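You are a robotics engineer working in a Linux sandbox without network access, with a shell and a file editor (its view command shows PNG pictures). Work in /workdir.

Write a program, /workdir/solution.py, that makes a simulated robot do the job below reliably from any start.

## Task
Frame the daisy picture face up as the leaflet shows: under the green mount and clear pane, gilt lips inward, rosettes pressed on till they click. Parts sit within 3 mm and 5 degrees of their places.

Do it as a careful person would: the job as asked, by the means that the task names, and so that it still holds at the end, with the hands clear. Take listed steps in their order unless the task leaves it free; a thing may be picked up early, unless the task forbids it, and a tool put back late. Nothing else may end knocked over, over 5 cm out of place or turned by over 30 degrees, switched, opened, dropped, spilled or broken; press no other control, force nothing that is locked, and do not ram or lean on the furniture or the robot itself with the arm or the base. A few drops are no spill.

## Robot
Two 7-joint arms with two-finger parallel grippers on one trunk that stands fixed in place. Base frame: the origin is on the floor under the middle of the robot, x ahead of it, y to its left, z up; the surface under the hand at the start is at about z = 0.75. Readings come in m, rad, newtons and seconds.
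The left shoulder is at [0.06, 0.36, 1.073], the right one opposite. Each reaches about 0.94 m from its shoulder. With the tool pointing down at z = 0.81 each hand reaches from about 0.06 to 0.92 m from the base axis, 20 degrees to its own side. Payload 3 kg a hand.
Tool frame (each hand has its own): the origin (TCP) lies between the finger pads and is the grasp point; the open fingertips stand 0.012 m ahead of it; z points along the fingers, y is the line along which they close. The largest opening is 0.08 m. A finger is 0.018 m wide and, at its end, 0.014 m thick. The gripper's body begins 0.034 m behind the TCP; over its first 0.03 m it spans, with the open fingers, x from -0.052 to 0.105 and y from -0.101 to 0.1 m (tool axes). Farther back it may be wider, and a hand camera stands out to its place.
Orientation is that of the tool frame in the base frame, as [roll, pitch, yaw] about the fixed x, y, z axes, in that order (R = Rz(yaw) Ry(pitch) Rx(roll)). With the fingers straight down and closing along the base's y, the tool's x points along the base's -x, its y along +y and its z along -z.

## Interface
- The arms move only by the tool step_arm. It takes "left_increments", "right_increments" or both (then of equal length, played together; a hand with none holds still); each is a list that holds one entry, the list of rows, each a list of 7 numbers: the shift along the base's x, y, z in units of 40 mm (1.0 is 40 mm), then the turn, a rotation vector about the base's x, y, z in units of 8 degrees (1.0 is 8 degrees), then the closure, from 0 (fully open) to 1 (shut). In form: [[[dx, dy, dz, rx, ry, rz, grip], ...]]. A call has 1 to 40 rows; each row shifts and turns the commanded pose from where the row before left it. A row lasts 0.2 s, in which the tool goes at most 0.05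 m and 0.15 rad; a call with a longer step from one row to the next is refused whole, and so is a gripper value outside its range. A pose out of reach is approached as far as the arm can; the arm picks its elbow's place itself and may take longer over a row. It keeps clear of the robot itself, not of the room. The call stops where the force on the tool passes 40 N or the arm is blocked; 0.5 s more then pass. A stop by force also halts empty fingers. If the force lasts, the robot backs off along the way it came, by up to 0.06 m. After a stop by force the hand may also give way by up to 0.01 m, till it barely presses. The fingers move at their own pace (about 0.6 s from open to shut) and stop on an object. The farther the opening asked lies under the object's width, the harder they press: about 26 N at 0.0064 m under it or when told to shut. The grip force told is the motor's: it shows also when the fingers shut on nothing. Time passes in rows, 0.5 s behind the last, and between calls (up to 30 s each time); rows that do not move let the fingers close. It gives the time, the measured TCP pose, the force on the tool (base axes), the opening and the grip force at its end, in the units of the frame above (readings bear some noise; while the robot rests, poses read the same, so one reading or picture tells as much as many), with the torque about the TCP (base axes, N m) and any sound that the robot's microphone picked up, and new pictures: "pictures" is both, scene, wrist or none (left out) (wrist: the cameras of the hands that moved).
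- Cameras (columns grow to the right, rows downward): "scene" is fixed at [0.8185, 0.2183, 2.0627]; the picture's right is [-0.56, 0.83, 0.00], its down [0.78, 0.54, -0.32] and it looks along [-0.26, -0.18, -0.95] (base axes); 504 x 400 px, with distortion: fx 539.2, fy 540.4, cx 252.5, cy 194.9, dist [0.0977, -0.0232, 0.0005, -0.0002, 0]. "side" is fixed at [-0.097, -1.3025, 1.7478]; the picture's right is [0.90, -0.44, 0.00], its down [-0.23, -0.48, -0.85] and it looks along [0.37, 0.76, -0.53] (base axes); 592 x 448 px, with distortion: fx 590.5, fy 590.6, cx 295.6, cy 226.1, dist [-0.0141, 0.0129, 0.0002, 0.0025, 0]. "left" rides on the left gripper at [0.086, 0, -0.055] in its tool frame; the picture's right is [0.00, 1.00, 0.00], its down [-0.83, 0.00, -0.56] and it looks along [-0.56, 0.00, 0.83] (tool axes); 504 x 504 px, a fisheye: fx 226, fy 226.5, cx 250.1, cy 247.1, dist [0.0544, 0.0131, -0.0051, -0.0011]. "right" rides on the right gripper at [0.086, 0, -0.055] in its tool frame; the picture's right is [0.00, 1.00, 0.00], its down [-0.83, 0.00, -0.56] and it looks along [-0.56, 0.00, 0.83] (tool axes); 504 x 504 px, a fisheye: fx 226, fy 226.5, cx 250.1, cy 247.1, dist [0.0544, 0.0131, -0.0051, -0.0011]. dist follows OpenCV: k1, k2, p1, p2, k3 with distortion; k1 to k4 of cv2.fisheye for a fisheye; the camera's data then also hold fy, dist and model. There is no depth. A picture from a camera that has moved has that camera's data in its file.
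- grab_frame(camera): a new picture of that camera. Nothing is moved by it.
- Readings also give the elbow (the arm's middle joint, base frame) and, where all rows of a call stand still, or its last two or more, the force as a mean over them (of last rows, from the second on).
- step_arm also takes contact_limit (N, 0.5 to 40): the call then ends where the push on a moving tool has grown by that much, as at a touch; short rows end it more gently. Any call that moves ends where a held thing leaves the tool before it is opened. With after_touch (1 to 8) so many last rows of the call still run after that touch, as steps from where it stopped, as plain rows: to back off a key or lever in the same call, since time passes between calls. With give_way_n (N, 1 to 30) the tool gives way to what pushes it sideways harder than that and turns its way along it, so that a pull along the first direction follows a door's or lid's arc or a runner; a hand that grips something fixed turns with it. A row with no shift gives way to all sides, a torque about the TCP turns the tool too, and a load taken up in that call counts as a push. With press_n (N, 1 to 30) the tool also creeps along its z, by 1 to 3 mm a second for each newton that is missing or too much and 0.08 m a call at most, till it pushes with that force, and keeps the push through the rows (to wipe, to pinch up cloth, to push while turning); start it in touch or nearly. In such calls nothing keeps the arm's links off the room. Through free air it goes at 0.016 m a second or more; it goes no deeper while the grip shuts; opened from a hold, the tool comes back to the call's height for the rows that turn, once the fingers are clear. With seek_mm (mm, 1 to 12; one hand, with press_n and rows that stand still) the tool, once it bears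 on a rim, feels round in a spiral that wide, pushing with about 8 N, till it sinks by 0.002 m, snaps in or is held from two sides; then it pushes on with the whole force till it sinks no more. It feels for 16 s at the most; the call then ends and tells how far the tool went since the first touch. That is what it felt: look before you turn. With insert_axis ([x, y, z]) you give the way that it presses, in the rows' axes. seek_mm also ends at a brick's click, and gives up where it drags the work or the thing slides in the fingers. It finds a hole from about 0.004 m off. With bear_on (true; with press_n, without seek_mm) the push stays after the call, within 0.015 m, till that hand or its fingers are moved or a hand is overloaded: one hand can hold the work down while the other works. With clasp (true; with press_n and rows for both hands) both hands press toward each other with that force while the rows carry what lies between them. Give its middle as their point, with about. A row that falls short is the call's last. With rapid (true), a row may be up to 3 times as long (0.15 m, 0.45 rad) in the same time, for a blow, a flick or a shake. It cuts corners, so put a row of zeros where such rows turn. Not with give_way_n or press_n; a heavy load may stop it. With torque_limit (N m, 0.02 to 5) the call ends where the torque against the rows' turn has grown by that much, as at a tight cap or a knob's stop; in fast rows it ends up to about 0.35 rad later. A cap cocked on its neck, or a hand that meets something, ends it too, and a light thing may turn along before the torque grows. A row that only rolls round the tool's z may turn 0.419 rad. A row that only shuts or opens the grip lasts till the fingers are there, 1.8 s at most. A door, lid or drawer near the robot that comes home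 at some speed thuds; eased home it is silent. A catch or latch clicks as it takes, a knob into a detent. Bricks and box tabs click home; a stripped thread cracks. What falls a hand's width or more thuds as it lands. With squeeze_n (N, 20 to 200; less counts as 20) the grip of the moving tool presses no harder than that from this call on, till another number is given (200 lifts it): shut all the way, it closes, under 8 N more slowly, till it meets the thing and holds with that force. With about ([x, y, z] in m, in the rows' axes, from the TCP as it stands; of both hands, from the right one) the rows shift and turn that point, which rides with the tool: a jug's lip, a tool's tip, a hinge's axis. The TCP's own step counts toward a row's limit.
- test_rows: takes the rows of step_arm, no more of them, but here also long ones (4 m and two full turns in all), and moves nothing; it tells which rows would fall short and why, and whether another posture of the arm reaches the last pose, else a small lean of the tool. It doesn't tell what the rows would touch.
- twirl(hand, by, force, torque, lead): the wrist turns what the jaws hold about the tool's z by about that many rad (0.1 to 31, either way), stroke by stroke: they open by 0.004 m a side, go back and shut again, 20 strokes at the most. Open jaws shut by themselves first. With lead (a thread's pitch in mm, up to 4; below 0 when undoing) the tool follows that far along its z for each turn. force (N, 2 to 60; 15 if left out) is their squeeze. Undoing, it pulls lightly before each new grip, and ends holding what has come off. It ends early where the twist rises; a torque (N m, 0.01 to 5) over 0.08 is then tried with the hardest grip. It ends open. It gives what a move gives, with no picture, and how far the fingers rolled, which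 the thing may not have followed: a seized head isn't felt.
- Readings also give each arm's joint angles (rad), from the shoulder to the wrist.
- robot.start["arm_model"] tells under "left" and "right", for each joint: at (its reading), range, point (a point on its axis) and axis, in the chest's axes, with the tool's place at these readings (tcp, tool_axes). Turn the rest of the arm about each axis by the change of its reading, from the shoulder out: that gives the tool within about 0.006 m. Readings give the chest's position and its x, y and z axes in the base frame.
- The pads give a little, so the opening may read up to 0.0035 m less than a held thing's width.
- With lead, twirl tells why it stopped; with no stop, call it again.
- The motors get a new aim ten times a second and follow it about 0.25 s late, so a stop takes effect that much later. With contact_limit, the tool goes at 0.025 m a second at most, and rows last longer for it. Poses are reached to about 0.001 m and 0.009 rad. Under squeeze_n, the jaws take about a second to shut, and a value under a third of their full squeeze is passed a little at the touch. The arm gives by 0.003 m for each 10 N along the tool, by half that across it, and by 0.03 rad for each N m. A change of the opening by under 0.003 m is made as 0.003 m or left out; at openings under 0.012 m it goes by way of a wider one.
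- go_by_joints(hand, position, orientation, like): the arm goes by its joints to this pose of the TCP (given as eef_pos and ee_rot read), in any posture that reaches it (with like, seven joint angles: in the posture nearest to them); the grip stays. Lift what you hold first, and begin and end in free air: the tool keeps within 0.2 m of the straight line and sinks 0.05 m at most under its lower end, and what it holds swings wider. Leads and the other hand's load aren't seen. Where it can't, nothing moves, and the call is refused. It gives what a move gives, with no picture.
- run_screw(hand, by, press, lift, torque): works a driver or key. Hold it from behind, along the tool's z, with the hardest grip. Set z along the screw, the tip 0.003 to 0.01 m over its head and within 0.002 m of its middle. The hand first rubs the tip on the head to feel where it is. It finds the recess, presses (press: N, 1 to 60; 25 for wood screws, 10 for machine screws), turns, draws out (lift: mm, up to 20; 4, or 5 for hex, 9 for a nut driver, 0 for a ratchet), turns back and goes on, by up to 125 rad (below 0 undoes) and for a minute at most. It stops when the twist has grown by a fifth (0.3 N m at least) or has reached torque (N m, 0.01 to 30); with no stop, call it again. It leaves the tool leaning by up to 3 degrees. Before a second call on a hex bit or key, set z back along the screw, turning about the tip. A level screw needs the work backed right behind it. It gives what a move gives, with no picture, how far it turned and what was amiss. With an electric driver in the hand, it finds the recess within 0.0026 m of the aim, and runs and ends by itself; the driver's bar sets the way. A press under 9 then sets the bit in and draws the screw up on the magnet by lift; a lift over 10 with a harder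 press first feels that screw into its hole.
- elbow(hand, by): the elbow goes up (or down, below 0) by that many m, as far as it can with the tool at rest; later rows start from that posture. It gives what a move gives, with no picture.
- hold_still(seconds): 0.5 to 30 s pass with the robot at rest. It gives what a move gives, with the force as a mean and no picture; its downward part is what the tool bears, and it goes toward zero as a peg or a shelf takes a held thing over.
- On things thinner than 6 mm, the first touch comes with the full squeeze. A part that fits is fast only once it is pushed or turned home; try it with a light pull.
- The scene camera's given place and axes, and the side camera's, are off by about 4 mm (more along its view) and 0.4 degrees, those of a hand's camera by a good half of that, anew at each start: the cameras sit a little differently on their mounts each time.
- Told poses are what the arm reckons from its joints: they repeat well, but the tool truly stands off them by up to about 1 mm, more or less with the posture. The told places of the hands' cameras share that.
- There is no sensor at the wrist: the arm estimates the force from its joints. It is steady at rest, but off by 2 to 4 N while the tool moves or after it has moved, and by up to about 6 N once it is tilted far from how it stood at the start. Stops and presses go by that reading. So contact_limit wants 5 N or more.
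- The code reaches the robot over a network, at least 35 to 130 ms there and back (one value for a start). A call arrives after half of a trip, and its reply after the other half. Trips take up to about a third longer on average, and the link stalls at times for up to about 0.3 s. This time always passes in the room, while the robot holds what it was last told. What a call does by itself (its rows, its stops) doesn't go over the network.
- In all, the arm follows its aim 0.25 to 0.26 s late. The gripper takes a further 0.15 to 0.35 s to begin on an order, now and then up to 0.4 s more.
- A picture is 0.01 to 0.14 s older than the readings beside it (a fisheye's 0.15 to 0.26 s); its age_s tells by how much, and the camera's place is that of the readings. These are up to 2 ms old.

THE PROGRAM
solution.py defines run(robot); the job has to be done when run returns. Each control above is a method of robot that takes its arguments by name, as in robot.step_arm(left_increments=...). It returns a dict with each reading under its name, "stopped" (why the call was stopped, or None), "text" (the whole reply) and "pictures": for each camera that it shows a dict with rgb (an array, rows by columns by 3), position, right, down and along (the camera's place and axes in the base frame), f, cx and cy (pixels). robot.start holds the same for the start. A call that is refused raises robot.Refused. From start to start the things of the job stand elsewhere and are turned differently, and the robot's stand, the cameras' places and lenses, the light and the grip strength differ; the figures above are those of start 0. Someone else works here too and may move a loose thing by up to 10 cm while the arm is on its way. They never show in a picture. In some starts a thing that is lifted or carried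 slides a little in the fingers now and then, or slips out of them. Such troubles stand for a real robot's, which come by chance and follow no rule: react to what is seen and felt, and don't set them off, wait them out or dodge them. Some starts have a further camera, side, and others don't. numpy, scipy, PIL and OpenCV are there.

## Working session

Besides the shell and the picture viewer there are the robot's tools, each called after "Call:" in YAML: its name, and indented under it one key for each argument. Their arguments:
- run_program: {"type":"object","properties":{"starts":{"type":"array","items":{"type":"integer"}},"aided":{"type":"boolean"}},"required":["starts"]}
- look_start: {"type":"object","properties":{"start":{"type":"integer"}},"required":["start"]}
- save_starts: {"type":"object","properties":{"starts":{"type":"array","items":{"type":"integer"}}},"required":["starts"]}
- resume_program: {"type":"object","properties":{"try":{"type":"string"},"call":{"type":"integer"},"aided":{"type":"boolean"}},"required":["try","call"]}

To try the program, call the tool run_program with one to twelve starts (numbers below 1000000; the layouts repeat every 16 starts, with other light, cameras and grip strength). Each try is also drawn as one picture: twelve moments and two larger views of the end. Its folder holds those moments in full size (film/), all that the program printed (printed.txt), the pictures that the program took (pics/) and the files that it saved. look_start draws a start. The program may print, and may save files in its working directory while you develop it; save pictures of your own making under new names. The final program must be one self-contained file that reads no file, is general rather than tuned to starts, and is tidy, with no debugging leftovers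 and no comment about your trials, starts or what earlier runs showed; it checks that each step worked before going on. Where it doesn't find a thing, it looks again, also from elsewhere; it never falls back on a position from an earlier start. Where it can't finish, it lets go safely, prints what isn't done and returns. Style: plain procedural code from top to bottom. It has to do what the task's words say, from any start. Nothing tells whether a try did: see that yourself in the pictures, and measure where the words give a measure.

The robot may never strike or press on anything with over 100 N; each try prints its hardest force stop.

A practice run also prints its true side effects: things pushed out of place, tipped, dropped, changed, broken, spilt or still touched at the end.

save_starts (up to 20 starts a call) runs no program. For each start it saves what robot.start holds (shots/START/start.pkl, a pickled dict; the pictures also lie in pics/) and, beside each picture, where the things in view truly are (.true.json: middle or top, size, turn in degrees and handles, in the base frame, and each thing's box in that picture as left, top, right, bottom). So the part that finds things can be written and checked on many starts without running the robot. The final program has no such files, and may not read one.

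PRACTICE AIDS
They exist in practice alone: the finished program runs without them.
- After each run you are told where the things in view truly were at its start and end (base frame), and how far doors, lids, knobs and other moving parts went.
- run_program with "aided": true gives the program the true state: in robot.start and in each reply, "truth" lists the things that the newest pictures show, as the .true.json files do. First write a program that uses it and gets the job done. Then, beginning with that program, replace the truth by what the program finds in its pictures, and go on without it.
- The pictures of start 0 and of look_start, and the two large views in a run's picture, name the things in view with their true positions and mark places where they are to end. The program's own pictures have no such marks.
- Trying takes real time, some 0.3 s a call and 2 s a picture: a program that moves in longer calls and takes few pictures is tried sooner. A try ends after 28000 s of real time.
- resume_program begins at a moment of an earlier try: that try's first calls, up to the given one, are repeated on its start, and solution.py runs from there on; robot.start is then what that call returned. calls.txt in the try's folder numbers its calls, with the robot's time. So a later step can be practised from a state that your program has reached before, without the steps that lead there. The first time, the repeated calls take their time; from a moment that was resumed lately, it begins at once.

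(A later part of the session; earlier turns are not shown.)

```bash
cd /workdir && cat src/d_plan.py src/e_job.py
```

```text
# ---------------------------------------------------------------- planning
# Seen from above, each thing is a rectangle: x, y, half length, half width, yaw and the height of its top.

def rectangle(point, half, yaw, top):
    return [point[0], point[1], half[0], half[1], yaw, top]


def gaps(own, others):
    """The free distance from each of some rectangles to each of some others; negative where they overlap."""
    own, others = np.asarray(own, float)[:, None], np.asarray(others, float)[None]
    dx, dy = others[..., 0] - own[..., 0], others[..., 1] - own[..., 1]
    between = np.radians(others[..., 4] - own[..., 4])
    cos, sin = np.abs(np.cos(between)), np.abs(np.sin(between))
    found = []
    for a, b in ((own, others), (others, own)):
        c, s = np.cos(np.radians(a[..., 4])), np.sin(np.radians(a[..., 4]))
        found.append(np.abs(dx * c + dy * s) - a[..., 2] - b[..., 2] * cos - b[..., 3] * sin)
        found.append(np.abs(dy * c - dx * s) - a[..., 3] - b[..., 2] * sin - b[..., 3] * cos)
    return np.max(found, axis=0)


def half_height(part):
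    if part['kind'] == 'rosette':
        return 0.0145 * np.sin(np.radians(lean(part))) + 0.006 * abs(part['R'][2, 2])
    return np.abs(part['R'][2]) @ SIZE[part['kind']] / 2


def footprint(part):
    return rectangle(part['p'], SIZE[part['kind']] / 2, heading(part['R'][:, 0]), part['p'][2] + half_height(part))


def obstacles(but):
    """All that a finger might come down on, but for one part."""
    fixed = [(0.09, 0, 0.26, 0.33, BOARD), (0, 0, 0.081, 0.101, 0.007), (0, 0, 0.089, 0.051, 0.001),
             (0, 0, 0.041, 0.109, 0.001), (-0.01, 0.25, 0.042, 0.067, RACK), (0.25, 0, 0.1, 0.21, 0.26)]
    fixed += [(x, y, 0.012, 0.012, PEG) for x, y, _, _ in SEATS['rosette']]
    found = [rectangle(from_frame([x, y, 0]), half, frame_yaw(), level(top)) for x, y, *half, top in fixed]
    return np.array(found + [footprint(part) for part in state['loose'] + state['seated'] if part is not but])


def hand_fits(position, yaw):
    """Whether the gripper's body and its camera stay off the leaflet."""
    leaflet = rectangle(from_frame([0.25 + 0.5 * (position[2] + 0.034 - level(BOARD)), 0, 0]), (0.1, 0.21), frame_yaw(), 0)
    camera = position + tool_axes((yaw, 0, 0))[:, 0] * 0.05
    return gaps([rectangle(position, (0.052, 0.102), yaw, 0), rectangle(camera, (0.055, 0.045), yaw, 0)], [leaflet]).min() > 0.004


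def approach_opening(kind):
    return SIZE[kind][1] + 0.008


def grasps(part):
    """The ways to take a part from above, best first.

    A firm grasp holds a level part deeply enough to seat it; any other only serves to lay it down afresh.
    """
    kind, tilted = part['kind'], lean(part) > 12
    if kind != 'rosette':
        reach = SIZE[kind][0] / 2 - 0.017
        yaws, offsets = heading(part['R'][:, 0]) + np.array([0, 180]), np.linspace(-reach, reach, 13)
    elif tilted:
        yaws, offsets = heading(part['R'][:, 2]) + np.array([0, 180]), np.linspace(-0.006, 0.006, 7)
    else:
        yaws, offsets = frame_yaw() + np.arange(0, 360, 15), [0.0]
    others = obstacles(part)
    top, bottom = part['p'][2] + half_height(part), part['p'][2] - half_height(part)
    deepest = max(bottom, level(TABLE)) + 0.0025
    found = []
    for yaw in yaws:
        for offset in offsets:
            along, across = turned(yaw)[:, 0], turned(yaw)[:, 1]
            point = part['p'] + offset * along
            fingers = [rectangle(point + side * (SIZE[kind][1] / 2 + 0.009) * across, (0.009, 0.009), yaw, 0) for side in (1, -1)]
            free = gaps(fingers, others).min(axis=0)
            tip = max([deepest, *(others[free < 0.002, 5] + 0.0015)])
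            position = np.array([*point[:2], tip + TIP])
            if top - tip < 0.0002 or not hand_fits(position, yaw):
                continue
            room = min([0.008, *free[others[:, 5] + 0.001 > tip]])
            cost = (0.008 - room) * 10 + abs(offset) + (tip - deepest) * 20
            found.append({'position': position, 'yaw': yaw, 'cost': cost, 'firm': not tilted and top - tip > 0.008})
    return sorted(found, key=lambda grasp: grasp['cost'])


def carried_to(part, grasp, point, turn):
    """Where the hand stands once it has turned the part about the vertical and brought it to a point."""
    return point + turned(turn) @ (grasp['position'] - part['p']), grasp['yaw'] + turn


def seatings(part):
    """The ways to bring a part to a free seat in one go."""
    found = []
    for grasp in grasps(part):
        for hand in HANDS:
            if not grasp['firm'] or not within_reach(hand, grasp['position'], grasp['yaw']):
                continue
            for seat in state['free'][part['kind']]:
                point = from_frame(seat[:3])
                if part['kind'] == 'rosette':
                    turns = frame_yaw() + heading([np.sign(seat[0]), np.sign(seat[1])]) + np.array([0, 90, -90]) - grasp['yaw']
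                else:
                    turns = [frame_yaw() + seat[3] - heading(part['R'][:, 0])]
                for turn in turns:
                    position, yaw = carried_to(part, grasp, point, turn)
                    if within_reach(hand, position, yaw) and hand_fits(position, yaw):
                        swing = abs(wrist_turn(hand, position, yaw) - wrist_turn(hand, grasp['position'], grasp['yaw']))
                        cost = grasp['cost'] + 0.2 * np.linalg.norm(point - part['p']) + swing * 1e-4
                        found.append({'action': put_on, 'part': part, 'hand': hand, 'grasp': grasp, 'point': point,
                                      'turn': turn, 'seat': seat, 'cost': cost})
    return found


def free_spots(part):
    """Places on the board where the part can lie with room for the fingers, nearest first."""
    size, others = SIZE[part['kind']], obstacles(part)[1:]
    yaws = [0] if part['kind'] == 'rosette' else range(0, 360, 30)
    spots = np.array([rectangle(from_frame([x, y, 0]), size / 2 + 0.006, frame_yaw() + yaw, 0) for yaw in yaws
                      for x in np.arange(-0.13, 0.12, 0.02) for y in np.arange(-0.29, 0.3, 0.02)])
    for_fingers = spots.copy()
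    for_fingers[:, 2:4] = 0.02, size[1] / 2 + 0.024
    rims = [rectangle(from_frame([x, y, 0]), half, frame_yaw(), 0)
            for x, y, *half in ((-0.27, 0, 0.1, 1), (0, 0.43, 1, 0.1), (0, -0.43, 1, 0.1))]
    spots = spots[(gaps(spots, [*others, *rims]).min(axis=1) > 0) & (gaps(for_fingers, others).min(axis=1) > 0)]
    spots = spots[np.argsort(np.linalg.norm(spots[:, :2] - part['p'][:2], axis=1), kind='stable')]
    return [(np.array([x, y, level(BOARD) + size[2] / 2]), yaw) for x, y, _, _, yaw, _ in spots]


def relayings(part, away_from=None):
    """Ways to lay a part down elsewhere, so that it can be seated from there or is out of another's way."""
    spots = free_spots(part)
    for grasp in grasps(part):
        for hand in HANDS:
            if not within_reach(hand, grasp['position'], grasp['yaw']):
                continue
            for point, spot_yaw in spots:
                turn = 0 if part['kind'] == 'rosette' else spot_yaw - heading(part['R'][:, 0])
                position, yaw = carried_to(part, grasp, point, turn)
                if not (within_reach(hand, position, yaw) and hand_fits(position, yaw)):
                    continue
                before = dict(part)
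                part.update(p=point, R=turned(spot_yaw))
                if away_from is None:
                    useful = any(can_follow(plan, from_here=False) for plan in sorted_by_cost(seatings(part))[:2])
                else:
                    useful = gaps([footprint(part)], [footprint(away_from)]).min() > 0.03
                part.update(before)
                if useful:
                    yield {'action': lay_down, 'part': part, 'hand': hand, 'grasp': grasp, 'point': point, 'turn': turn}
                    break


def draggings(part):
    """Ways to slide a part over the board with a fingertip, to where the fingers can take it."""
    others, start = obstacles(part)[1:], part['p']
    steps = np.arange(-0.06, 0.061, 0.015)
    for by in sorted((np.array([x, y, 0]) for x in steps for y in steps), key=np.linalg.norm)[1:]:
        x, y, _ = to_frame(start + by)
        swept = [footprint(dict(part, p=start + share * by)) for share in (0.3, 0.65, 1)]
        if x < -0.14 or abs(y) > 0.3 or gaps(swept, others).min() < 0.004:
            continue
        part['p'] = start + by
        useful = any(grasp['firm'] and grasp['cost'] < 0.06 for grasp in grasps(part))
        part['p'] = start
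        position = start + (half_height(part) + TIP) * UP
        for hand in HANDS if useful else ():
            for yaw in frame_yaw() + np.array([0, 90, -90]):
                if all(within_reach(hand, place, yaw) and hand_fits(place, yaw) for place in (position, position + by)):
                    yield {'action': drag, 'part': part, 'hand': hand, 'grasp': {'position': position, 'yaw': yaw},
                           'point': start + by, 'turn': 0}


def sorted_by_cost(plans):
    return sorted(plans, key=lambda plan: plan['cost'])


def carry_height(part, grasp):
    bottom = part['p'][2] - half_height(part)
    tallest = RACK if part['kind'] == 'rosette' else PEG
    return max(level(tallest + 0.012), bottom + 0.02) + grasp['position'][2] - bottom


def can_follow(plan, from_here=True):
    """Whether the arm can do a plan without meeting the robot's own body or the end of a joint."""
    hand, part, grasp = plan['hand'], plan['part'], plan['grasp']
    if not from_here:
        return np.linalg.norm(grasp['position'][:2] - SHOULDER[hand]) > 0.33
    call_on(hand)
    way = route(tool(hand)[0], attitude_of(hand)[0], grasp['position'], grasp['yaw'], level(0.07))
    way += route(grasp['position'], grasp['yaw'], *carried_to(part, grasp, plan['point'], plan['turn']), carry_height(part, grasp))
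    verdict = state['robot'].test_rows(**{hand + '_increments': [rows_through(hand, way, 1.0, 60)]})
    return 'fall short' not in verdict['text']


def choose(kind):
    """The next thing to do toward seating the parts of one kind."""
    parts = [part for part in state['loose'] if part['kind'] == kind]
    refused = set()
    for plan in sorted_by_cost([plan for part in parts for plan in seatings(part)]):
        key = (plan['hand'], id(plan['grasp']))
        if key not in refused and len(refused) < 30 and can_follow(plan):
            return plan
        refused.add(key)
    for part in parts:
        for plan in relayings(part):
            if can_follow(plan):
                return plan
    for part in parts:
        for plan in draggings(part):
            if can_follow(plan):
                return plan
    for part in parts:
        for other in sorted(state['loose'], key=lambda other: gaps([footprint(part)], [footprint(other)]).min()):
            if other is not part and gaps([footprint(part)], [footprint(other)]).min() < 0.025:
                for plan in relayings(other, away_from=part):
                    if can_follow(plan):
                        return plan
    raise Setback(f'there is no way to take a {kind}')


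# ---------------------------------------------------------------- the sheets

def take_sheet(name, slot):
    """Takes a sheet out of the rack by the middle of its top edge."""
    top, yaw = find_sheet(name, slot)
    attitude = (yaw, 0, 0)
    set_opening('left', 0.03)
    travel('left', top + (TIP + 0.01) * UP, yaw)
    settle('left', top + (TIP + 0.01) * UP, attitude)
    if move('left', (top - 0.012 * UP, attitude), step=0.005, contact_limit=6):
        raise Setback(f'the fingers met something over the {name}')
    set_opening('left', 0)
    if not 0.001 < width_held('left') < 0.004:
        raise Setback(f'the fingers did not shut on the {name}')
    shift('left', (level(RACK + 0.01) + SHEET[1] - top[2]) * UP, step=0.008)


def holding_sheet(x, y, z, slope, skew=0.0):
    """The hand's pose when the held sheet's leading corner is so far from its line in the pocket."""
    attitude = (frame_yaw() + skew, 0, slope - 90)
    return from_frame([SHEET[0] / 2 + x, y, z]) - tool_axes(attitude) @ [-SHEET[0] / 2, 0, SHEET[1] - 0.012], attitude


def under_sheet(floor, slope):
    """The hand's pose and opening when its lower finger bears the raised edge of a sheet that stands in the pocket."""
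    fallen = 39 - slope
    attitude, opening = (frame_yaw(), 0, 0.3 * fallen - 46), min(WIDE, 0.024 + 0.004 * fallen)
    edge = from_frame([0, 0.0005 - POCKET_END, floor] + SHEET[1] * turned(0, 0, slope)[:, 1])
    return edge - tool_axes(attitude) @ [0, opening / 2, 0.0003 * fallen - 0.004], attitude, opening


def lay_sheet(floor):
    """Stands the held sheet's lower edge in the pocket's far end, one corner first, and lets it down on a finger."""
    slope, end = 42, -POCKET_END
    move('left', holding_sheet(0, end + 0.025, RACK + 0.005, slope), step=0.02, turn=4)
    entry = holding_sheet(-0.004, end + 0.013, floor + 0.0035, slope, -4)
    move('left', holding_sheet(-0.004, end + 0.02, floor + 0.012, slope, -4), step=0.008)
    move('left', entry, step=0.003, contact_limit=8)
    settle('left', *entry)
    move('left', holding_sheet(-0.004, end + 0.0025, floor + 0.0035, slope, -4),
         holding_sheet(0.002, end + 0.0025, floor + 0.0035, slope, -4),
         holding_sheet(0.002, end + 0.0025, floor + 0.0035, slope),
         holding_sheet(0, end + 0.0015, floor + 0.003, slope),
         holding_sheet(0, end, floor + 0.0015, slope), step=0.002, turn=1)
    set_opening('left', 0.012)
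    move('left', *[under_sheet(floor, slope) for slope in range(39, 5, -2)], step=0.02)
    shift('left', 0.012 * state['frame'][1][:, 1], step=0.001)
    shift('left', 0.06 * UP - 0.01 * state['frame'][1][:, 1])
    move('left', (from_frame([0, 0.03, 0.09]), (frame_yaw(), 0, 0)))


def put_in_sheet(layer):
    name, slot = SHEETS[layer]
    floor = layer * SHEET[2]
    take_sheet(name, slot)
    lay_sheet(floor)
    state['racked'] = layer < len(SHEETS) - 1
    excess = feel_height('left', from_frame([0, 0.03, floor + SHEET[2]]), frame_yaw())
    note('sheet', name, round(excess * 1000, 1))
    if excess > 0.002:
        raise Setback(f'the {name} does not lie flat in the pocket')
    look_at_frame('left', from_frame([0.02, 0.0, 0.09]), frame_yaw())


# ---------------------------------------------------------------- the rails and the rosettes

def pick_up(plan):
    """Takes the part and carries it to just over its place."""
    hand, part, grasp = plan['hand'], plan['part'], plan['grasp']
    position, attitude = grasp['position'], (grasp['yaw'], 0, 0)
    set_opening(hand, approach_opening(part['kind']))
    above = np.array([*position[:2], part['p'][2] + half_height(part) + TIP + 0.006])
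    travel(hand, above + 0.015 * UP, grasp['yaw'])
    move(hand, (above, attitude), step=0.005, contact_limit=8)
    settle(hand, above, attitude)
    move(hand, (position, attitude), step=0.003, contact_limit=8)
    note('down', np.round((tool(hand)[0] - position) * 1000, 1))
    if tool(hand)[0][2] > position[2] + 0.002:
        raise Setback(f"the fingers met something beside the {part['kind']}")
    set_opening(hand, 0)
    if abs(width_held(hand) - SIZE[part['kind']][1]) > 0.004:
        raise Setback(f"the fingers did not shut on the {part['kind']}")
    plan['grasp'] = grasp = dict(grasp, position=np.array([*position[:2], tool(hand)[0][2]]))
    goal, yaw = carried_to(part, grasp, plan['point'], plan['turn'])
    height = carry_height(part, grasp)
    shift(hand, (height - position[2]) * UP, step=0.01)
    move(hand, *route(tool(hand)[0], grasp['yaw'], np.array([*goal[:2], height]), yaw, height), step=0.025)


def let_go(hand, kind):
    set_opening(hand, approach_opening(kind))
    shift(hand, 0.035 * UP, step=0.012)


def lay_down(plan):
    """Lays a part flat on a free spot of the board."""
    hand, part = plan['hand'], plan['part']
    pick_up(plan)
    goal, yaw = carried_to(part, plan['grasp'], plan['point'], plan['turn'])
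    lowest = goal + (half_height(part) - SIZE[part['kind']][2] / 2) * UP
    move(hand, (lowest + 0.01 * UP, (yaw, 0, 0)), step=0.008)
    move(hand, (lowest - 0.002 * UP, (yaw, 0, 0)), step=0.0015, contact_limit=5)
    let_go(hand, part['kind'])
    part.update(p=plan['point'], R=turned(plan['turn'] + heading(part['R'][:, 0])), close=False)


def slide(hand, top, by, yaw):
    """Bears on something with shut fingers and draws it along."""
    set_opening(hand, 0)
    travel(hand, top + (TIP + 0.02) * UP, yaw)
    move(hand, (top + (TIP - 0.01) * UP, (yaw, 0, 0)), step=0.0015, contact_limit=5)
    shift(hand, by, step=0.004, press_n=5)
    note('slide', np.round((tool(hand)[0] - top - by - TIP * UP) * 1000, 1), state['reading'][hand + '_contact_force'])
    shift(hand, 0.03 * UP, step=0.012)


def drag(plan):
    part = plan['part']
    slide(plan['hand'], plan['grasp']['position'] - TIP * UP, plan['point'] - part['p'], plan['grasp']['yaw'])
    part.update(p=plan['point'], close=False)


def seat_rail(plan):
    """Lowers one end between the corner blocks, draws it up to its block, levels the rail and sets it on its pins."""
    hand, part, seat = plan['hand'], plan['part'], plan['seat']
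    length = SIZE[part['kind']][0]
    centre = from_frame(seat[:3]) + ERR(plan)
    position, yaw = carried_to(part, plan['grasp'], centre, frame_yaw() + seat[3] - heading(part['R'][:, 0]))
    axes = tool_axes((yaw, 0, 0))
    middle = axes.T @ (centre - position)
    end = 1 if middle[0] <= 0 else -1
    heel = middle + [end * length / 2, 0, 0.007]
    tilt = np.degrees(0.013 / length)

    def pose(gap, height, tilt):
        attitude = (yaw, -end * tilt, 0)
        place = centre + end * axes[:, 0] * (length / 2 + 0.0005 - gap) + (height - 0.007) * UP
        return place - tool_axes(attitude) @ heel, attitude

    move(hand, pose(0.004, PEG + 0.004, tilt), step=0.005, turn=3)
    settle(hand, *pose(0.004, PEG + 0.004, tilt))
    if move(hand, pose(0.004, BLOCK - 0.003, tilt), step=0.002, contact_limit=7):
        note('touch on entry', np.round((tool(hand)[0] - pose(0.004, BLOCK - 0.003, tilt)[0]) * 1000, 1))
    move(hand, pose(-0.001, BLOCK - 0.003, tilt), pose(-0.001, BLOCK - 0.003, 0), pose(0.0005, BLOCK - 0.004, 0), step=0.0015, turn=1)
    note('level', np.round((tool(hand)[0] - pose(0.0005, BLOCK - 0.004, 0)[0]) * 1000, 1), state['reading'][hand + '_contact_force'])
    lowest = max(0.0, 3 * SHEET[2] + 0.0005 - (position[2] - TIP - level(0)))
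    touched = move(hand, pose(0.0005, lowest, 0), step=0.001, contact_limit=7)
    note('set', touched, round(lowest * 1000, 1), np.round((tool(hand)[0] - pose(0.0005, lowest, 0)[0]) * 1000, 1), state['reading'][hand + '_contact_force'])
    let_go(hand, part['kind'])
    excess = feel_height(hand, from_frame([*seat[:2], BLOCK]), yaw)
    note('rail', round(excess * 1000, 1))
    if excess > 0.002:
        raise Setback(f"the {part['kind']} does not sit on its pins")


def seat_rosette(plan):
    """Sets the rosette on its peg and presses it till it clicks."""
    hand, part, seat = plan['hand'], plan['part'], plan['seat']
    position, yaw = carried_to(part, plan['grasp'], from_frame(seat[:3]) + ERR(plan), plan['turn'])
    attitude = (yaw, 0, 0)
    state['clicked'] = False
    move(hand, (position + 0.012 * UP, attitude), step=0.005)
    settle(hand, position + 0.012 * UP, attitude)
    move(hand, (position - 0.002 * UP, attitude), step=0.001, contact_limit=6)
    note('peg', state['clicked'], np.round((tool(hand)[0] - position) * 1000, 1), state['reading'][hand + '_contact_force'])
    if not state['clicked']:
        play(hand, [[0.0] * 6 + [1.0]] * 5, press_n=28, seek_mm=4)
        note('seek', state['clicked'], np.round((tool(hand)[0] - position) * 1000, 1), state['reading'][hand + '_contact_force'])
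    let_go(hand, 'rosette')
    excess = feel_height(hand, from_frame([*seat[:2], RACK]), yaw)
    note('rosette', state['clicked'], round(excess * 1000, 1))
    if excess > 0.002 or not state['clicked']:
        raise Setback('the rosette did not click on')


def put_on(plan):
    part = plan['part']
    pick_up(plan)
    look_at_frame(plan['hand'], held=plan)
    (seat_rosette if part['kind'] == 'rosette' else seat_rail)(plan)
    part.update(p=from_frame(plan['seat'][:3]), R=turned(frame_yaw() + plan['seat'][3]))
    state['free'][part['kind']].remove(plan['seat'])
    state['loose'] = [other for other in state['loose'] if other is not part]
    state['seated'].append(part)


def fit_next(kind):
    """Takes one step toward seating the parts of one kind."""
    plan = choose(kind)
    hand, part = plan['hand'], plan['part']
    if part.get('close') != hand:
        look_at_part(hand, part, plan['grasp'])
        return
    note('PLAN', plan['action'].__name__, hand, part['kind'], plan.get('seat'), np.round(to_frame(part['p']), 3), np.round((plan['grasp']['position'] - part['p']) * 1000), round(plan['grasp']['yaw']), round(wrapped(plan['turn'])))
    plan['action'](plan)


def withdraw():
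    """Opens and lifts whichever hand is at work."""
    for hand in HANDS:
        if not state['parked'][hand]:
            set_opening(hand, max(state['opening'][hand], width_held(hand) + 0.008))
            park(hand)


# ---------------------------------------------------------------- the job

def run(robot):
    state.update(robot=robot, reading=robot.start, opening={hand: WIDE for hand in HANDS},
                 parked={hand: False for hand in HANDS}, clicked=False, racked=True,
                 loose=[], seated=[], free={kind: list(seats) for kind, seats in SEATS.items()})
    find_frame()
    for layer in range(len(SHEETS)):
        put_in_sheet(layer)
    survey()
    setbacks = 0
    for kind in SEATS:
        while state['free'][kind] and setbacks < 5:
            try:
                fit_next(kind)
            except Setback as setback:
                note('SETBACK', setback)
                setbacks += 1
                withdraw()
                survey()
    withdraw()
    note('free', state['free'])
```

```bash
cd /workdir && cat dev/aid.py dev/trace.py dev/vt.py mk_aided.sh dev/x1.py dev/mont.py
```

```text
KIND={'long frame rail':'long rail','short frame rail':'short rail','corner rosette':'rosette'}
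NPIC=[0]
def photo(hand, tag, **extra):
    r = state['robot'].grab_frame(camera=hand)
    pickle.dump(dict(pic=r['pictures'][hand], hand=hand, reading={k: v for k, v in state['reading'].items() if k not in ('pictures','truth')}, truth=r.get('truth'), **extra), open('%03d_%s.pkl' % (NPIC[0], tag), 'wb')); NPIC[0] += 1
    return r['truth']
def true_frame(T):
    for t in T:
        if t['name'] == 'frame back': state['frame'] = (np.array([*t['centre'][:2], 0.768]), np.eye(3))
def reachable(hand, p):
    o = p[:2]-SHOULDER[hand]; d = np.linalg.norm(o)
    return np.array([*(SHOULDER[hand]+o*np.clip(d, 0.36, 0.77)/d), p[2]])
def view(hand, point, yaw, tag):
    travel(hand, reachable(hand, from_frame(point)), frame_yaw()+yaw)
    return photo(hand, tag)
def find_frame():
    for hand in ('right', 'left'):
        call_on(hand)
        move(hand, (np.array([0.52, 0.06*SIDE[hand], 1.04]), (0, 0, 0)))
        true_frame(photo(hand, 'find'))
        set_opening(hand, WIDE)
        for yaw in (-20, 70, 160):
            yaw = -SIDE[hand]*yaw
            view(hand, turned(yaw) @ [0.035, 0, 0.085], yaw, 'calib')
        note('plate', hand, round(1000*feel_height(hand, from_frame([0, 0, 0]), frame_yaw()+yaw), 1))
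def look_at_frame(hand, point=None, yaw=None, held=None):
    if point is not None:
        set_opening(hand, WIDE); travel(hand, point, yaw)
    true_frame(photo(hand, 'held' if held else 'frame', held=held and {k: v for k, v in held.items() if k != 'action'}))
def find_sheet(name, slot):
    set_opening('left', WIDE)
    view('left', [0.04, slot-0.07, 0.23], 0, 'sheet')
    T = view('left', [0.04, slot-0.02, 0.21], 0, 'sheet')
    return from_frame([-0.01, slot, 0.167]), frame_yaw()
def as_part(t):
    return dict(kind=KIND[t['name']], p=np.array(t['centre']), R=turned(t['yaw']+180) if t['tilt'] < 5 or 'rail' in t['name'] else turned(180, t['tilt']))
def survey():
    T = {}
    for hand, views in (('left', (([-0.04, 0.27, 0.17], 0), ([-0.04, 0.05, 0.17], -60))), ('right', (([-0.04, -0.1, 0.17], 0), ([-0.04, -0.32, 0.17], 0), ([0, -0.2, 0.17], 90)))):
        call_on(hand); set_opening(hand, WIDE)
        for p, yaw in views:
            for t in view(hand, p, yaw, 'survey'):
                if t['name'] in KIND: T[tuple(t['centre'])] = t
    state['loose'] = [q for q in map(as_part, T.values()) if all(np.linalg.norm(q['p']-s['p']) > 0.005 for s in state['seated'])]
    note('survey', len(state['loose']))
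def look_at_part(hand, part, grasp):
    call_on(hand); set_opening(hand, 0.06)
    axes = turned(grasp['yaw']); s = -np.sign(axes[:, 1] @ (part['p']-from_frame([0, 0, 0])))
    travel(hand, reachable(hand, grasp['position']+0.09*UP+0.05*s*axes[:, 1]), grasp['yaw']); photo(hand, 'part', part=dict(part))
    travel(hand, grasp['position']+0.05*UP, grasp['yaw'])
    T = [as_part(t) for t in photo(hand, 'part', part=dict(part)) if KIND.get(t['name']) == part['kind']]
    q = min(T, key=lambda q: np.linalg.norm(q['p']-part['p']))
    if np.linalg.norm(q['p']-part['p']) > 0.01: raise Setback('moved')
    part.update(q, close=hand)
# ---- development only
import pickle
LOG = []
def note(*a):
    LOG.append('%6.1f ' % state['reading']['clock'] + ' '.join(str(x) for x in a)); open('log.txt', 'w').write('\n'.join(LOG)+'\n')
_play = play
def play(hand, rows, **options):
    try: return _play(hand, rows, **options)
    finally:
        r = state['reading']
        extra = [l[:150] for l in r['text'].split('\n') if not any(l.startswith(k) for k in ('clock', 'stops so', 'left_', 'right_', 'chest', 'left joints', 'right joints')) and 'as much as was asked' not in l]
        if extra: note('   TEXT', extra)
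def ERR(plan): return np.zeros(3)
import pickle,glob,sys,time
for f in ('a_head','b_motion','c1_vision','c2_find','d_plan'):
    try: exec(open(f'/workdir/src/{f}.py').read())
    except FileNotFoundError: pass
np.set_printoptions(suppress=True,linewidth=200)
KIND={'long frame rail':'long rail','short frame rail':'short rail','corner rosette':'rosette'}
def reset():
    state.update(mount={h:np.zeros(6) for h in HANDS},loose=[],seated=[]); state['board colour']={}
def loadv(fn,bal=True):
    d=pickle.load(open(fn,'rb')); state['reading']=d['reading']; v=make_view(d['hand'],d['pic']); v['d']=d; v['fn']=fn
    return balance(v) if bal else v
def trueB(v):
    t=[t for t in v['d']['truth'] if t['name']=='frame back']
    return np.array([*t[0]['centre'][:2],0.768]) if t else None
def draw(v,traced=None,k=2):
    im=cv2.resize(np.ascontiguousarray(v['picture']['rgb'][:,:,::-1]),None,fx=k,fy=k,interpolation=cv2.INTER_CUBIC)
    for w,pts,found,pl in traced or state['debug'][0]:
        if w is not v or not len(pts): continue
        u,vv,_=pixels(v,pts)
        for a,b,f in zip(u,vv,found): cv2.circle(im,(int((a+.5)*k*4-2),int((b+.5)*k*4-2)),5,(0,255,0) if f else (0,0,255),-1,cv2.LINE_AA,2)
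    return im
def calibrate(run,hand):
    fs=[f for f in sorted(glob.glob(run+'/*_calib.pkl')) if pickle.load(open(f,'rb'))['hand']==hand]
    B=trueB(loadv(fs[0],False)); state['frame']=(B+[0.003,-0.003,0],np.eye(3))
    vs=[loadv(f) for f in fs]
    state['frame'],sup=fit(vs,[(SHAPE['back'],*state['frame'])],fixtures(),(0.01,0.01,1e-5,0.01,0.01,3),(14,7,3,2),(0.004,0.5))
    return vs,B,sup
cat src/a_head.py src/b_motion.py src/d_plan.py src/e_job.py dev/trace.py dev/aid.py $1 > solution.py
ERRS = {'n': 0}
def ERR(plan):
    k = int(abs(state['robot'].start['left_eef_pos'][0])*1e4) % 2
    n = ERRS['n']; ERRS['n'] += 1
    if plan['part']['kind'] == 'rosette':
        m = [1.5, 2.5, 3.5, 2][n % 4]; e = turned(77*n) @ [m/1000, 0, 0]
    else:
        al, lat = [(2, 1), (-2, -1.5), (0, 2), (1, -2.5)][n % 4]
        e = turned(plan['seat'][3]) @ [al/1000, (1-2*k)*lat/1000, 0]
        m = (al, (1-2*k)*lat)
    note('   ERR', m); return e
import sys,cv2,pickle,numpy as np
# usage: mont.py out scale cols crop files...
out,scale,cols=sys.argv[1],float(sys.argv[2]),int(sys.argv[3])
crop=None if sys.argv[4]=='-' else [int(x) for x in sys.argv[4].split(',')]
ims=[]
for f in sys.argv[5:]:
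    im=pickle.load(open(f,'rb'))['pic']['rgb'][:,:,::-1] if f.endswith('pkl') else cv2.imread(f)
    if crop: im=im[crop[1]:crop[3],crop[0]:crop[2]]
    ims.append(cv2.resize(np.ascontiguousarray(im),None,fx=scale,fy=scale,interpolation=cv2.INTER_CUBIC if scale>1 else cv2.INTER_AREA))
H=max(i.shape[0] for i in ims);W=max(i.shape[1] for i in ims)
ims=[cv2.copyMakeBorder(i,0,H-i.shape[0],0,W-i.shape[1],0) for i in ims]
while len(ims)%cols: ims.append(np.zeros_like(ims[0]))
cv2.imwrite(out,np.vstack([np.hstack(ims[i:i+cols]) for i in range(0,len(ims),cols)]))
```

```bash
cd /workdir && cat dev/t2.py dev/t3.py dev/t4.py dev/t5.py dev/t6.py; ls runs; ls runs/010_start0 | head -80; cat runs/010_start0/log.txt | cut -c1-200 | head -80
```

```text
exec(open('dev/vt.py').read())
for run in sorted(glob.glob('runs/01[01]_start*')):
    reset()
    for hand in HANDS:
        t=time.time(); vs,B,sup=calibrate(run,hand); m=state['mount'][hand]; e=state['debug'][1]
        print(run[5:],hand[0],'B err',np.round((state['frame'][0]-B)*1000,1),'yaw %.2f'%frame_yaw(),'mount',np.round(m[:3]*1000,1),np.round(np.degrees(m[3:]),2),'sup %.2f n %d mad %.2f bias %.2f t %.1f'%(sup,len(e),np.median(np.abs(e)),state['debug'][2],time.time()-t))
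cv2.imwrite('pics/m1.png',np.hstack([draw(v,k=1) for v in vs]))
exec(open('dev/vt.py').read())
acc={}
for run in sorted(glob.glob('runs/01[01]_start*')):
    reset()
    for hand in HANDS:
        vs,B,sup=calibrate(run,hand); tr,e,b=state['debug']
        P=np.vstack([to_frame(p[f]) for v,p,f,pl in tr]); D=np.concatenate([np.linalg.norm(p[f]-camera(v)[0],axis=1) for v,p,f,pl in tr])
        off=-(e-b)*PIXEL*D*1000
        for p,o in zip(P,off):
            z='top' if p[2]>0.0135 else 'plate' if abs(p[2])<0.0005 else 'bottom' if p[2]<-0.0055 else 'vert'
            s='x' if abs(p[0])>0.0795 and abs(p[1])<0.0995 else 'y' if abs(p[1])>0.0995 and abs(p[0])<0.0795 else 'c' if abs(p[0])>0.0795 else 'in'
            acc.setdefault((z,s),[]).append(o)
for k in sorted(acc): print(k,len(acc[k]),np.round(np.percentile(acc[k],[20,50,80]),2))
exec(open('dev/vt.py').read())
def report(T):
    for p in state['loose']:
        t=min(T,key=lambda t:np.linalg.norm(np.array(t['centre'])-p['p']))
        e=(p['p']-t['centre'])*1000; dy=wrapped(heading(p['R'][:,0])-t['yaw']-180) if 'rail' in p['kind'] else 0
        bad=KIND[t['name']]!=p['kind'] or np.abs(e).max()>2.5 or abs(dy)>2 or abs(lean(p)-t['tilt'])>8
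        if bad or p['share']<0.6 or '-v' in sys.argv: print('   ','BAD' if bad else 'ok ',p['kind'],np.round(to_frame(p['p']),3),'rating %.2f share %.2f'%(p.get('rating',0),p['share']),np.round(e,1),'dyaw %.1f lean %.0f/%d'%(dy,lean(p),t['tilt']))
    for t in T:
        if not any(np.linalg.norm(np.array(t['centre'])-p['p'])<0.01 for p in state['loose']+state['seated']): print('    MISSED',t['name'],np.round(to_frame(t['centre']),3))
if __name__=='__main__':
  for run in sorted(glob.glob('runs/01[01]_start*')):
    reset()
    for f in sorted(glob.glob(run+'/*_find.pkl')):
        v=loadv(f,False); state['frame']=spot_back(v); e0=state['frame'][0]-trueB(v); balance(v)
        pose,sh=fit([v],[(SHAPE['back'],*state['frame'])],fixtures(),(0.01,0.01,0.005,FIRM,FIRM,4),(8,4,2))
        print('  find',np.round(e0*1000),np.round((pose[0]-trueB(v))*1000),'%.2f'%sh,end='')
    for hand in HANDS: calibrate(run,hand)
    vs=[loadv(f) for f in sorted(glob.glob(run+'/*_survey.pkl'))[:5]]
    T=list({tuple(t['centre']):t for v in vs for t in v['d']['truth'] if t['name'] in KIND}.values())
    t0=time.time(); pick_out_parts(vs); print('\n',run,len(state['loose']),'%.1f s'%(time.time()-t0)); report(T)
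__name__='x'; exec(open('dev/t4.py').read())
for run in sorted(glob.glob('runs/01[01]_start*'))[:3]:
    reset(); F={}
    for hand in HANDS: calibrate(run,hand); F[hand]=state['frame']
    fs=sorted(glob.glob(run+'/*.pkl')); print(run)
    for i,f in enumerate(fs):
        if f.endswith('part.pkl') and not fs[i+1].endswith('part.pkl'):
            vs=[loadv(g) for g in fs[i-1:i+1]]; state['frame']=F[vs[0]['hand']]
            T=[t for t in vs[1]['d']['truth'] if t['name'] in KIND]
            parts=[dict(kind=KIND[t['name']],p=np.array(t['centre']),R=turned(t['yaw']+180)) for t in T]
            state['loose']=parts; q=vs[0]['d']['part']; k=int(np.argmin([np.linalg.norm(p['p']-q['p']) for p in parts])); p=parts[k]; t=T[k]
            p['p']=p['p']+[0.003,-0.003,0.002]; sh=fit_part(p,vs,(10,5,2.5,2))
            print('  ',vs[0]['hand'][0],p['kind'][:5],'share %.2f'%sh,np.round((p['p']-t['centre'])*1000,1),'lean %.0f/%d bias %.2f'%(lean(p),t['tilt'],state['debug'][2]),end=' | ')
        if f.endswith('held.pkl'):
            v=loadv(f); hand=v['hand']; state['frame']=F[hand]; plan=v['d']['held']; part=plan['part']; g=plan['grasp']
            T=[t for t in v['d']['truth'] if t['name'] in KIND]
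            parts=[dict(kind=KIND[t['name']],p=np.array(t['centre']),R=turned(t['yaw']+180)) for t in T]
            state['seated']=[p for p in parts if np.abs(to_frame(p['p'])[:2]).max()<0.095 and p['p'][2]<0.792]
            for p in state['seated']:
                s=min(SEATS[p['kind']],key=lambda s:np.linalg.norm(from_frame(s[:3])-p['p'])); p.update(p=from_frame(s[:3]),R=turned(frame_yaw()+s[3]))
            state['loose']=[]
            P,A=tool(hand); G=tool_axes((g['yaw'],0,0)); hp=P+A@G.T@(part['p']-g['position']); hR=A@G.T@part['R']
            sz=SIZE[part['kind']]/2+0.002
            (o,R),sh=fit_frame(v,[([box((0,0),sz[:2],-sz[2]-0.003,sz[2],MASKED)],hp,hR)]); n=len(state['debug'][1])
            print('frame d',np.round((o-F[hand][0])*1000,1),'true',np.round((o-trueB(v))*1000,1)[:2],'yaw %.2f sh %.2f n %d'%(heading(R[:,0]),sh,n),end=' | ')
            (o,R),sh=fit([v],[(SHAPE[part['kind']],hp,hR)],fixtures()+[(SHAPE['back'],*state['frame'])]+[body(p) for p in state['seated']],(0.003,0.003,0.003,FIRM,FIRM,1),(8,4,2))
            print('hand',np.round(A.T@(o-hp)*1000,1),'yaw %.2f sh %.2f'%(wrapped(heading(R[:,0])-heading(hR[:,0])),sh)); state['seated']=[]
__name__='x'; exec(open('dev/t4.py').read())
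acc={}
for run in sorted(glob.glob('runs/01[01]_start*')):
    reset(); F={}
    for hand in HANDS: calibrate(run,hand); F[hand]=state['frame']
    fs=sorted(glob.glob(run+'/*.pkl'))
    for i,f in enumerate(fs[:-1]):
        if f.endswith('part.pkl') and not fs[i+1].endswith('part.pkl'):
            vs=[loadv(g) for g in fs[i-1:i+1]]; state['frame']=F[vs[0]['hand']]
            T=[t for t in vs[1]['d']['truth'] if t['name'] in KIND]
            parts=[dict(kind=KIND[t['name']],p=np.array(t['centre']),R=turned(t['yaw']+180)) for t in T]
            state['loose']=parts; q=vs[0]['d']['part']; k=int(np.argmin([np.linalg.norm(p['p']-q['p']) for p in parts])); p=parts[k]; t=T[k]
            if t['tilt']>1 or abs(p['p'][2]-0.7685)>0.001: continue
            (o,R),sh=fit(vs,[body(p)],surroundings(p),(0.01,0.01,FIRM,FIRM,FIRM,FIRM if p['kind']=='rosette' else 3),(6,3,3))
            tr,e,b=state['debug']
            W=np.vstack([pp[ff] for v,pp,ff,pl in tr]); P=(W-o)@R
            V=np.vstack([(pp[ff]-camera(v)[0])@R for v,pp,ff,pl in tr]); N=np.vstack([pl[ff]@camera(v)[1].T@R for v,pp,ff,pl in tr])
            off=-(e-b)*PIXEL*np.linalg.norm(V,axis=1)*1000
            for a,oo,v,n in zip(P,off,V,N):
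                if p['kind']=='rosette':
                    r=a[:2]/np.linalg.norm(a[:2]); key=('ros',int(round(a[2]*1000)) if abs(a[2]+0.001)>0.0045 else 'side',int(round(np.degrees(np.arctan2(n[2],n[:2]@r))/20)*20))
                elif abs(a[0])>SIZE[p['kind']][0]/2-0.0005: key=('end',int(round(a[2]*1000/7)*7),0)
                else: key=('rail',(int(round(a[1]*1000)),int(round(a[2]*1000))),int(round(np.degrees(np.arctan2(n[2],n[1]))/20)*20))
                acc.setdefault(key,[]).append(oo)
for k in sorted(acc,key=str):
    if len(acc[k])>25: print(k,len(acc[k]),np.round(np.percentile(acc[k],[20,50,80]),2))
002_start0
003_start0
004_start0
005_start0
006_start0
007_start0
008_start1
008_start2
008_start3
008_start4
008_start5
008_start6
009_start2
009_start6
009_start9
010_start0
010_start12
011_start1
011_start11
011_start4
000_find.pkl
001_calib.pkl
002_calib.pkl
003_calib.pkl
004_find.pkl
005_calib.pkl
006_calib.pkl
007_calib.pkl
008_sheet.pkl
009_sheet.pkl
010_frame.pkl
011_sheet.pkl
012_sheet.pkl
013_frame.pkl
014_sheet.pkl
015_sheet.pkl
016_frame.pkl
017_survey.pkl
018_survey.pkl
019_survey.pkl
020_survey.pkl
021_survey.pkl
022_part.pkl
023_part.pkl
024_held.pkl
025_part.pkl
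026_part.pkl
027_held.pkl
028_part.pkl
029_part.pkl
030_held.pkl
031_part.pkl
032_part.pkl
033_held.pkl
034_part.pkl
035_part.pkl
036_held.pkl
037_part.pkl
038_part.pkl
039_held.pkl
040_part.pkl
041_part.pkl
042_part.pkl
043_part.pkl
044_held.pkl
045_part.pkl
046_part.pkl
047_part.pkl
048_part.pkl
049_part.pkl
050_part.pkl
051_held.pkl
calls.txt
film
film.png
log.txt
pics
printed.txt
solution.py
  25.3 plate right 0.2
  57.8 plate left 0.5
 110.1 sheet picture 0.5
 161.3 sheet mount -1.9
 211.0 sheet pane 0.0
 236.4 survey 8
 241.3 PLAN right long rail (0.069, 0, 0.007, 90) [ 0.054 -0.234  0.001] [  0. -10.   7.] 90 0
 249.8 down [-0.1  0.6  0.1]
 264.3 level [-0.4  0.1  0.8] [-0.6, -0.1, 0.1]
 266.5 set False 3.8 [-0.   0.1  2.1] [-2.1, 1.2, 3.5]
 279.3 rail -0.1
 287.2 PLAN right long rail (-0.069, 0, 0.007, -90) [-0.108 -0.327  0.001] [0. 0. 7.] 176 -86
 295.9 down [-0.5 -0.3  0.1]
 310.4 level [-0.4  0.5 -0.2] [-0.8, 0.1, -1.9]
 312.0 set False 5.0 [0.1 0.8 1.3] [-1.2, 1.2, 1.6]
 323.7 rail 0.2
 329.4 PLAN right short rail (0, -0.089, 0.007, 0) [-0.063 -0.19   0.001] [1. 7. 7.] 80 -80
 337.5 down [-0.6  0.3  0. ]
 353.8 level [ 0.  -0.1 -0.5] [0.4, 0.7, -1.6]
 355.7 set False 4.0 [ 0.1 -0.2  2.8] [-2.3, -0.1, 2.1]
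 367.6 rail 0.0
 380.5 PLAN left short rail (0, 0.089, 0.007, 180) [-0.111 -0.235  0.001] [0. 0. 7.] 270 90
 388.5 down [-0.9 -0.5  0.2]
 404.7 level [0.5 0.4 0. ] [-1.8, 1.0, 1.5]
 406.8 set False 3.8 [-0.3 -0.9  0.2] [2.1, 1.9, 0.8]
 418.0 rail 0.1
 431.5 PLAN right rosette (-0.07, -0.09, 0.021, 0) [-0.159 -0.152  0.   ] [0. 0. 8.] 135 0
 439.7 down [-0.4  0.1  0. ]
 452.0 peg False [-0.1  0.3  0.5] [0.0, -0.1, 0.3]
 454.5    TEXT ['the right tool went since the first touch: [-0.0006, -0.0005, -0.0021]', 'heard: snap', 'stopped in row 5 (right hand): it sank and bears again, or is held from two sides; the command
 454.5 seek True [-0.7 -0.3 -2.2] [-2.4, 0.2, 1.0]
 465.9 rosette True -0.6
 475.9 PLAN right rosette (0.07, -0.09, 0.021, 0) [ 0.009 -0.206  0.   ] [0. 0. 8.] 300 15
 484.4 down [ 0.7 -0.2 -0.5]
 495.9 peg False [0.4 0.  0.2] [-1.3, 0.1, 2.8]
 499.8    TEXT ['the right tool went since the first touch: [-0.0001, -0.0005, -0.0018]', 'heard: snap', 'stopped in row 5 (right hand): it sank and bears again, or is held from two sides; the command
 499.8 seek True [ 0.4 -0.7 -1.4] [-1.7, -0.7, 3.8]
 512.2 rosette True -0.7
 527.5 PLAN left rosette None [-0.18   0.124 -0.005] [-6.  0.  1.] 180 0
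 536.5 down [-0.1 -1.4  0.3]
 558.5 PLAN left rosette (-0.07, 0.09, 0.021, 0) [-0.127  0.13   0.   ] [0. 0. 8.] 45 0
 566.5 down [ 0.6  0.2 -0.2]
 577.7 peg False [ 0.5 -0.1  0. ] [-1.1, -0.7, 3.9]
 584.6    TEXT ['the left tool went since the first touch: [0.0003, -0.001, -0.0011]', 'heard: snap', 'stopped in row 5 (left hand): it sank and bears again, or is held from two sides; the commanded p
 584.6 seek True [ 0.8 -1.1 -1. ] [0.4, 1.3, 2.3]
 595.6 rosette True 0.2
 606.2 PLAN left rosette None [-0.179 -0.036 -0.005] [-6.  0.  1.] 180 0
 614.9 down [0.3 0.3 0.5]
 654.8 PLAN left rosette (0.07, 0.09, 0.021, 0) [-0.126 -0.029  0.   ] [0. 0. 8.] 30 15
 662.6 down [-0.3 -0.3  0.2]
 674.8 peg False [ 0.3 -0.3  0. ] [-1.8, 1.7, 4.9]
 677.8    TEXT ['the left tool went since the first touch: [-0.0006, 0.0004, -0.0021]', 'heard: snap', 'stopped in row 5 (left hand): it sank and bears again, or is held from two sides; the commanded 
 677.8 seek True [-0.3  0.  -2.3] [-3.4, 1.9, 4.6]
 689.9 rosette True -0.6
 695.5 free {'long rail': [], 'short rail': [], 'rosette': []}
```

View /workdir/start0/pics/000_scene.png

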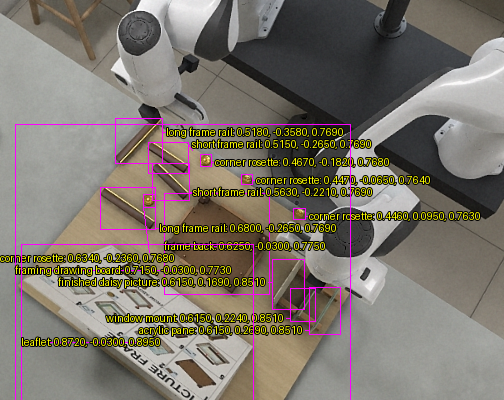

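```bash
cd /workdir && python3 dev/mont.py pics/m1.png 1 3 - runs/010_start0/00[89]_sheet.pkl runs/010_start0/010_frame.pkl runs/010_start0/01[12]_sheet.pkl runs/010_start0/013_frame.pkl runs/010_start0/01[45]_sheet.pkl runs/010_start0/016_frame.pkl
```

```text
(no output)
```

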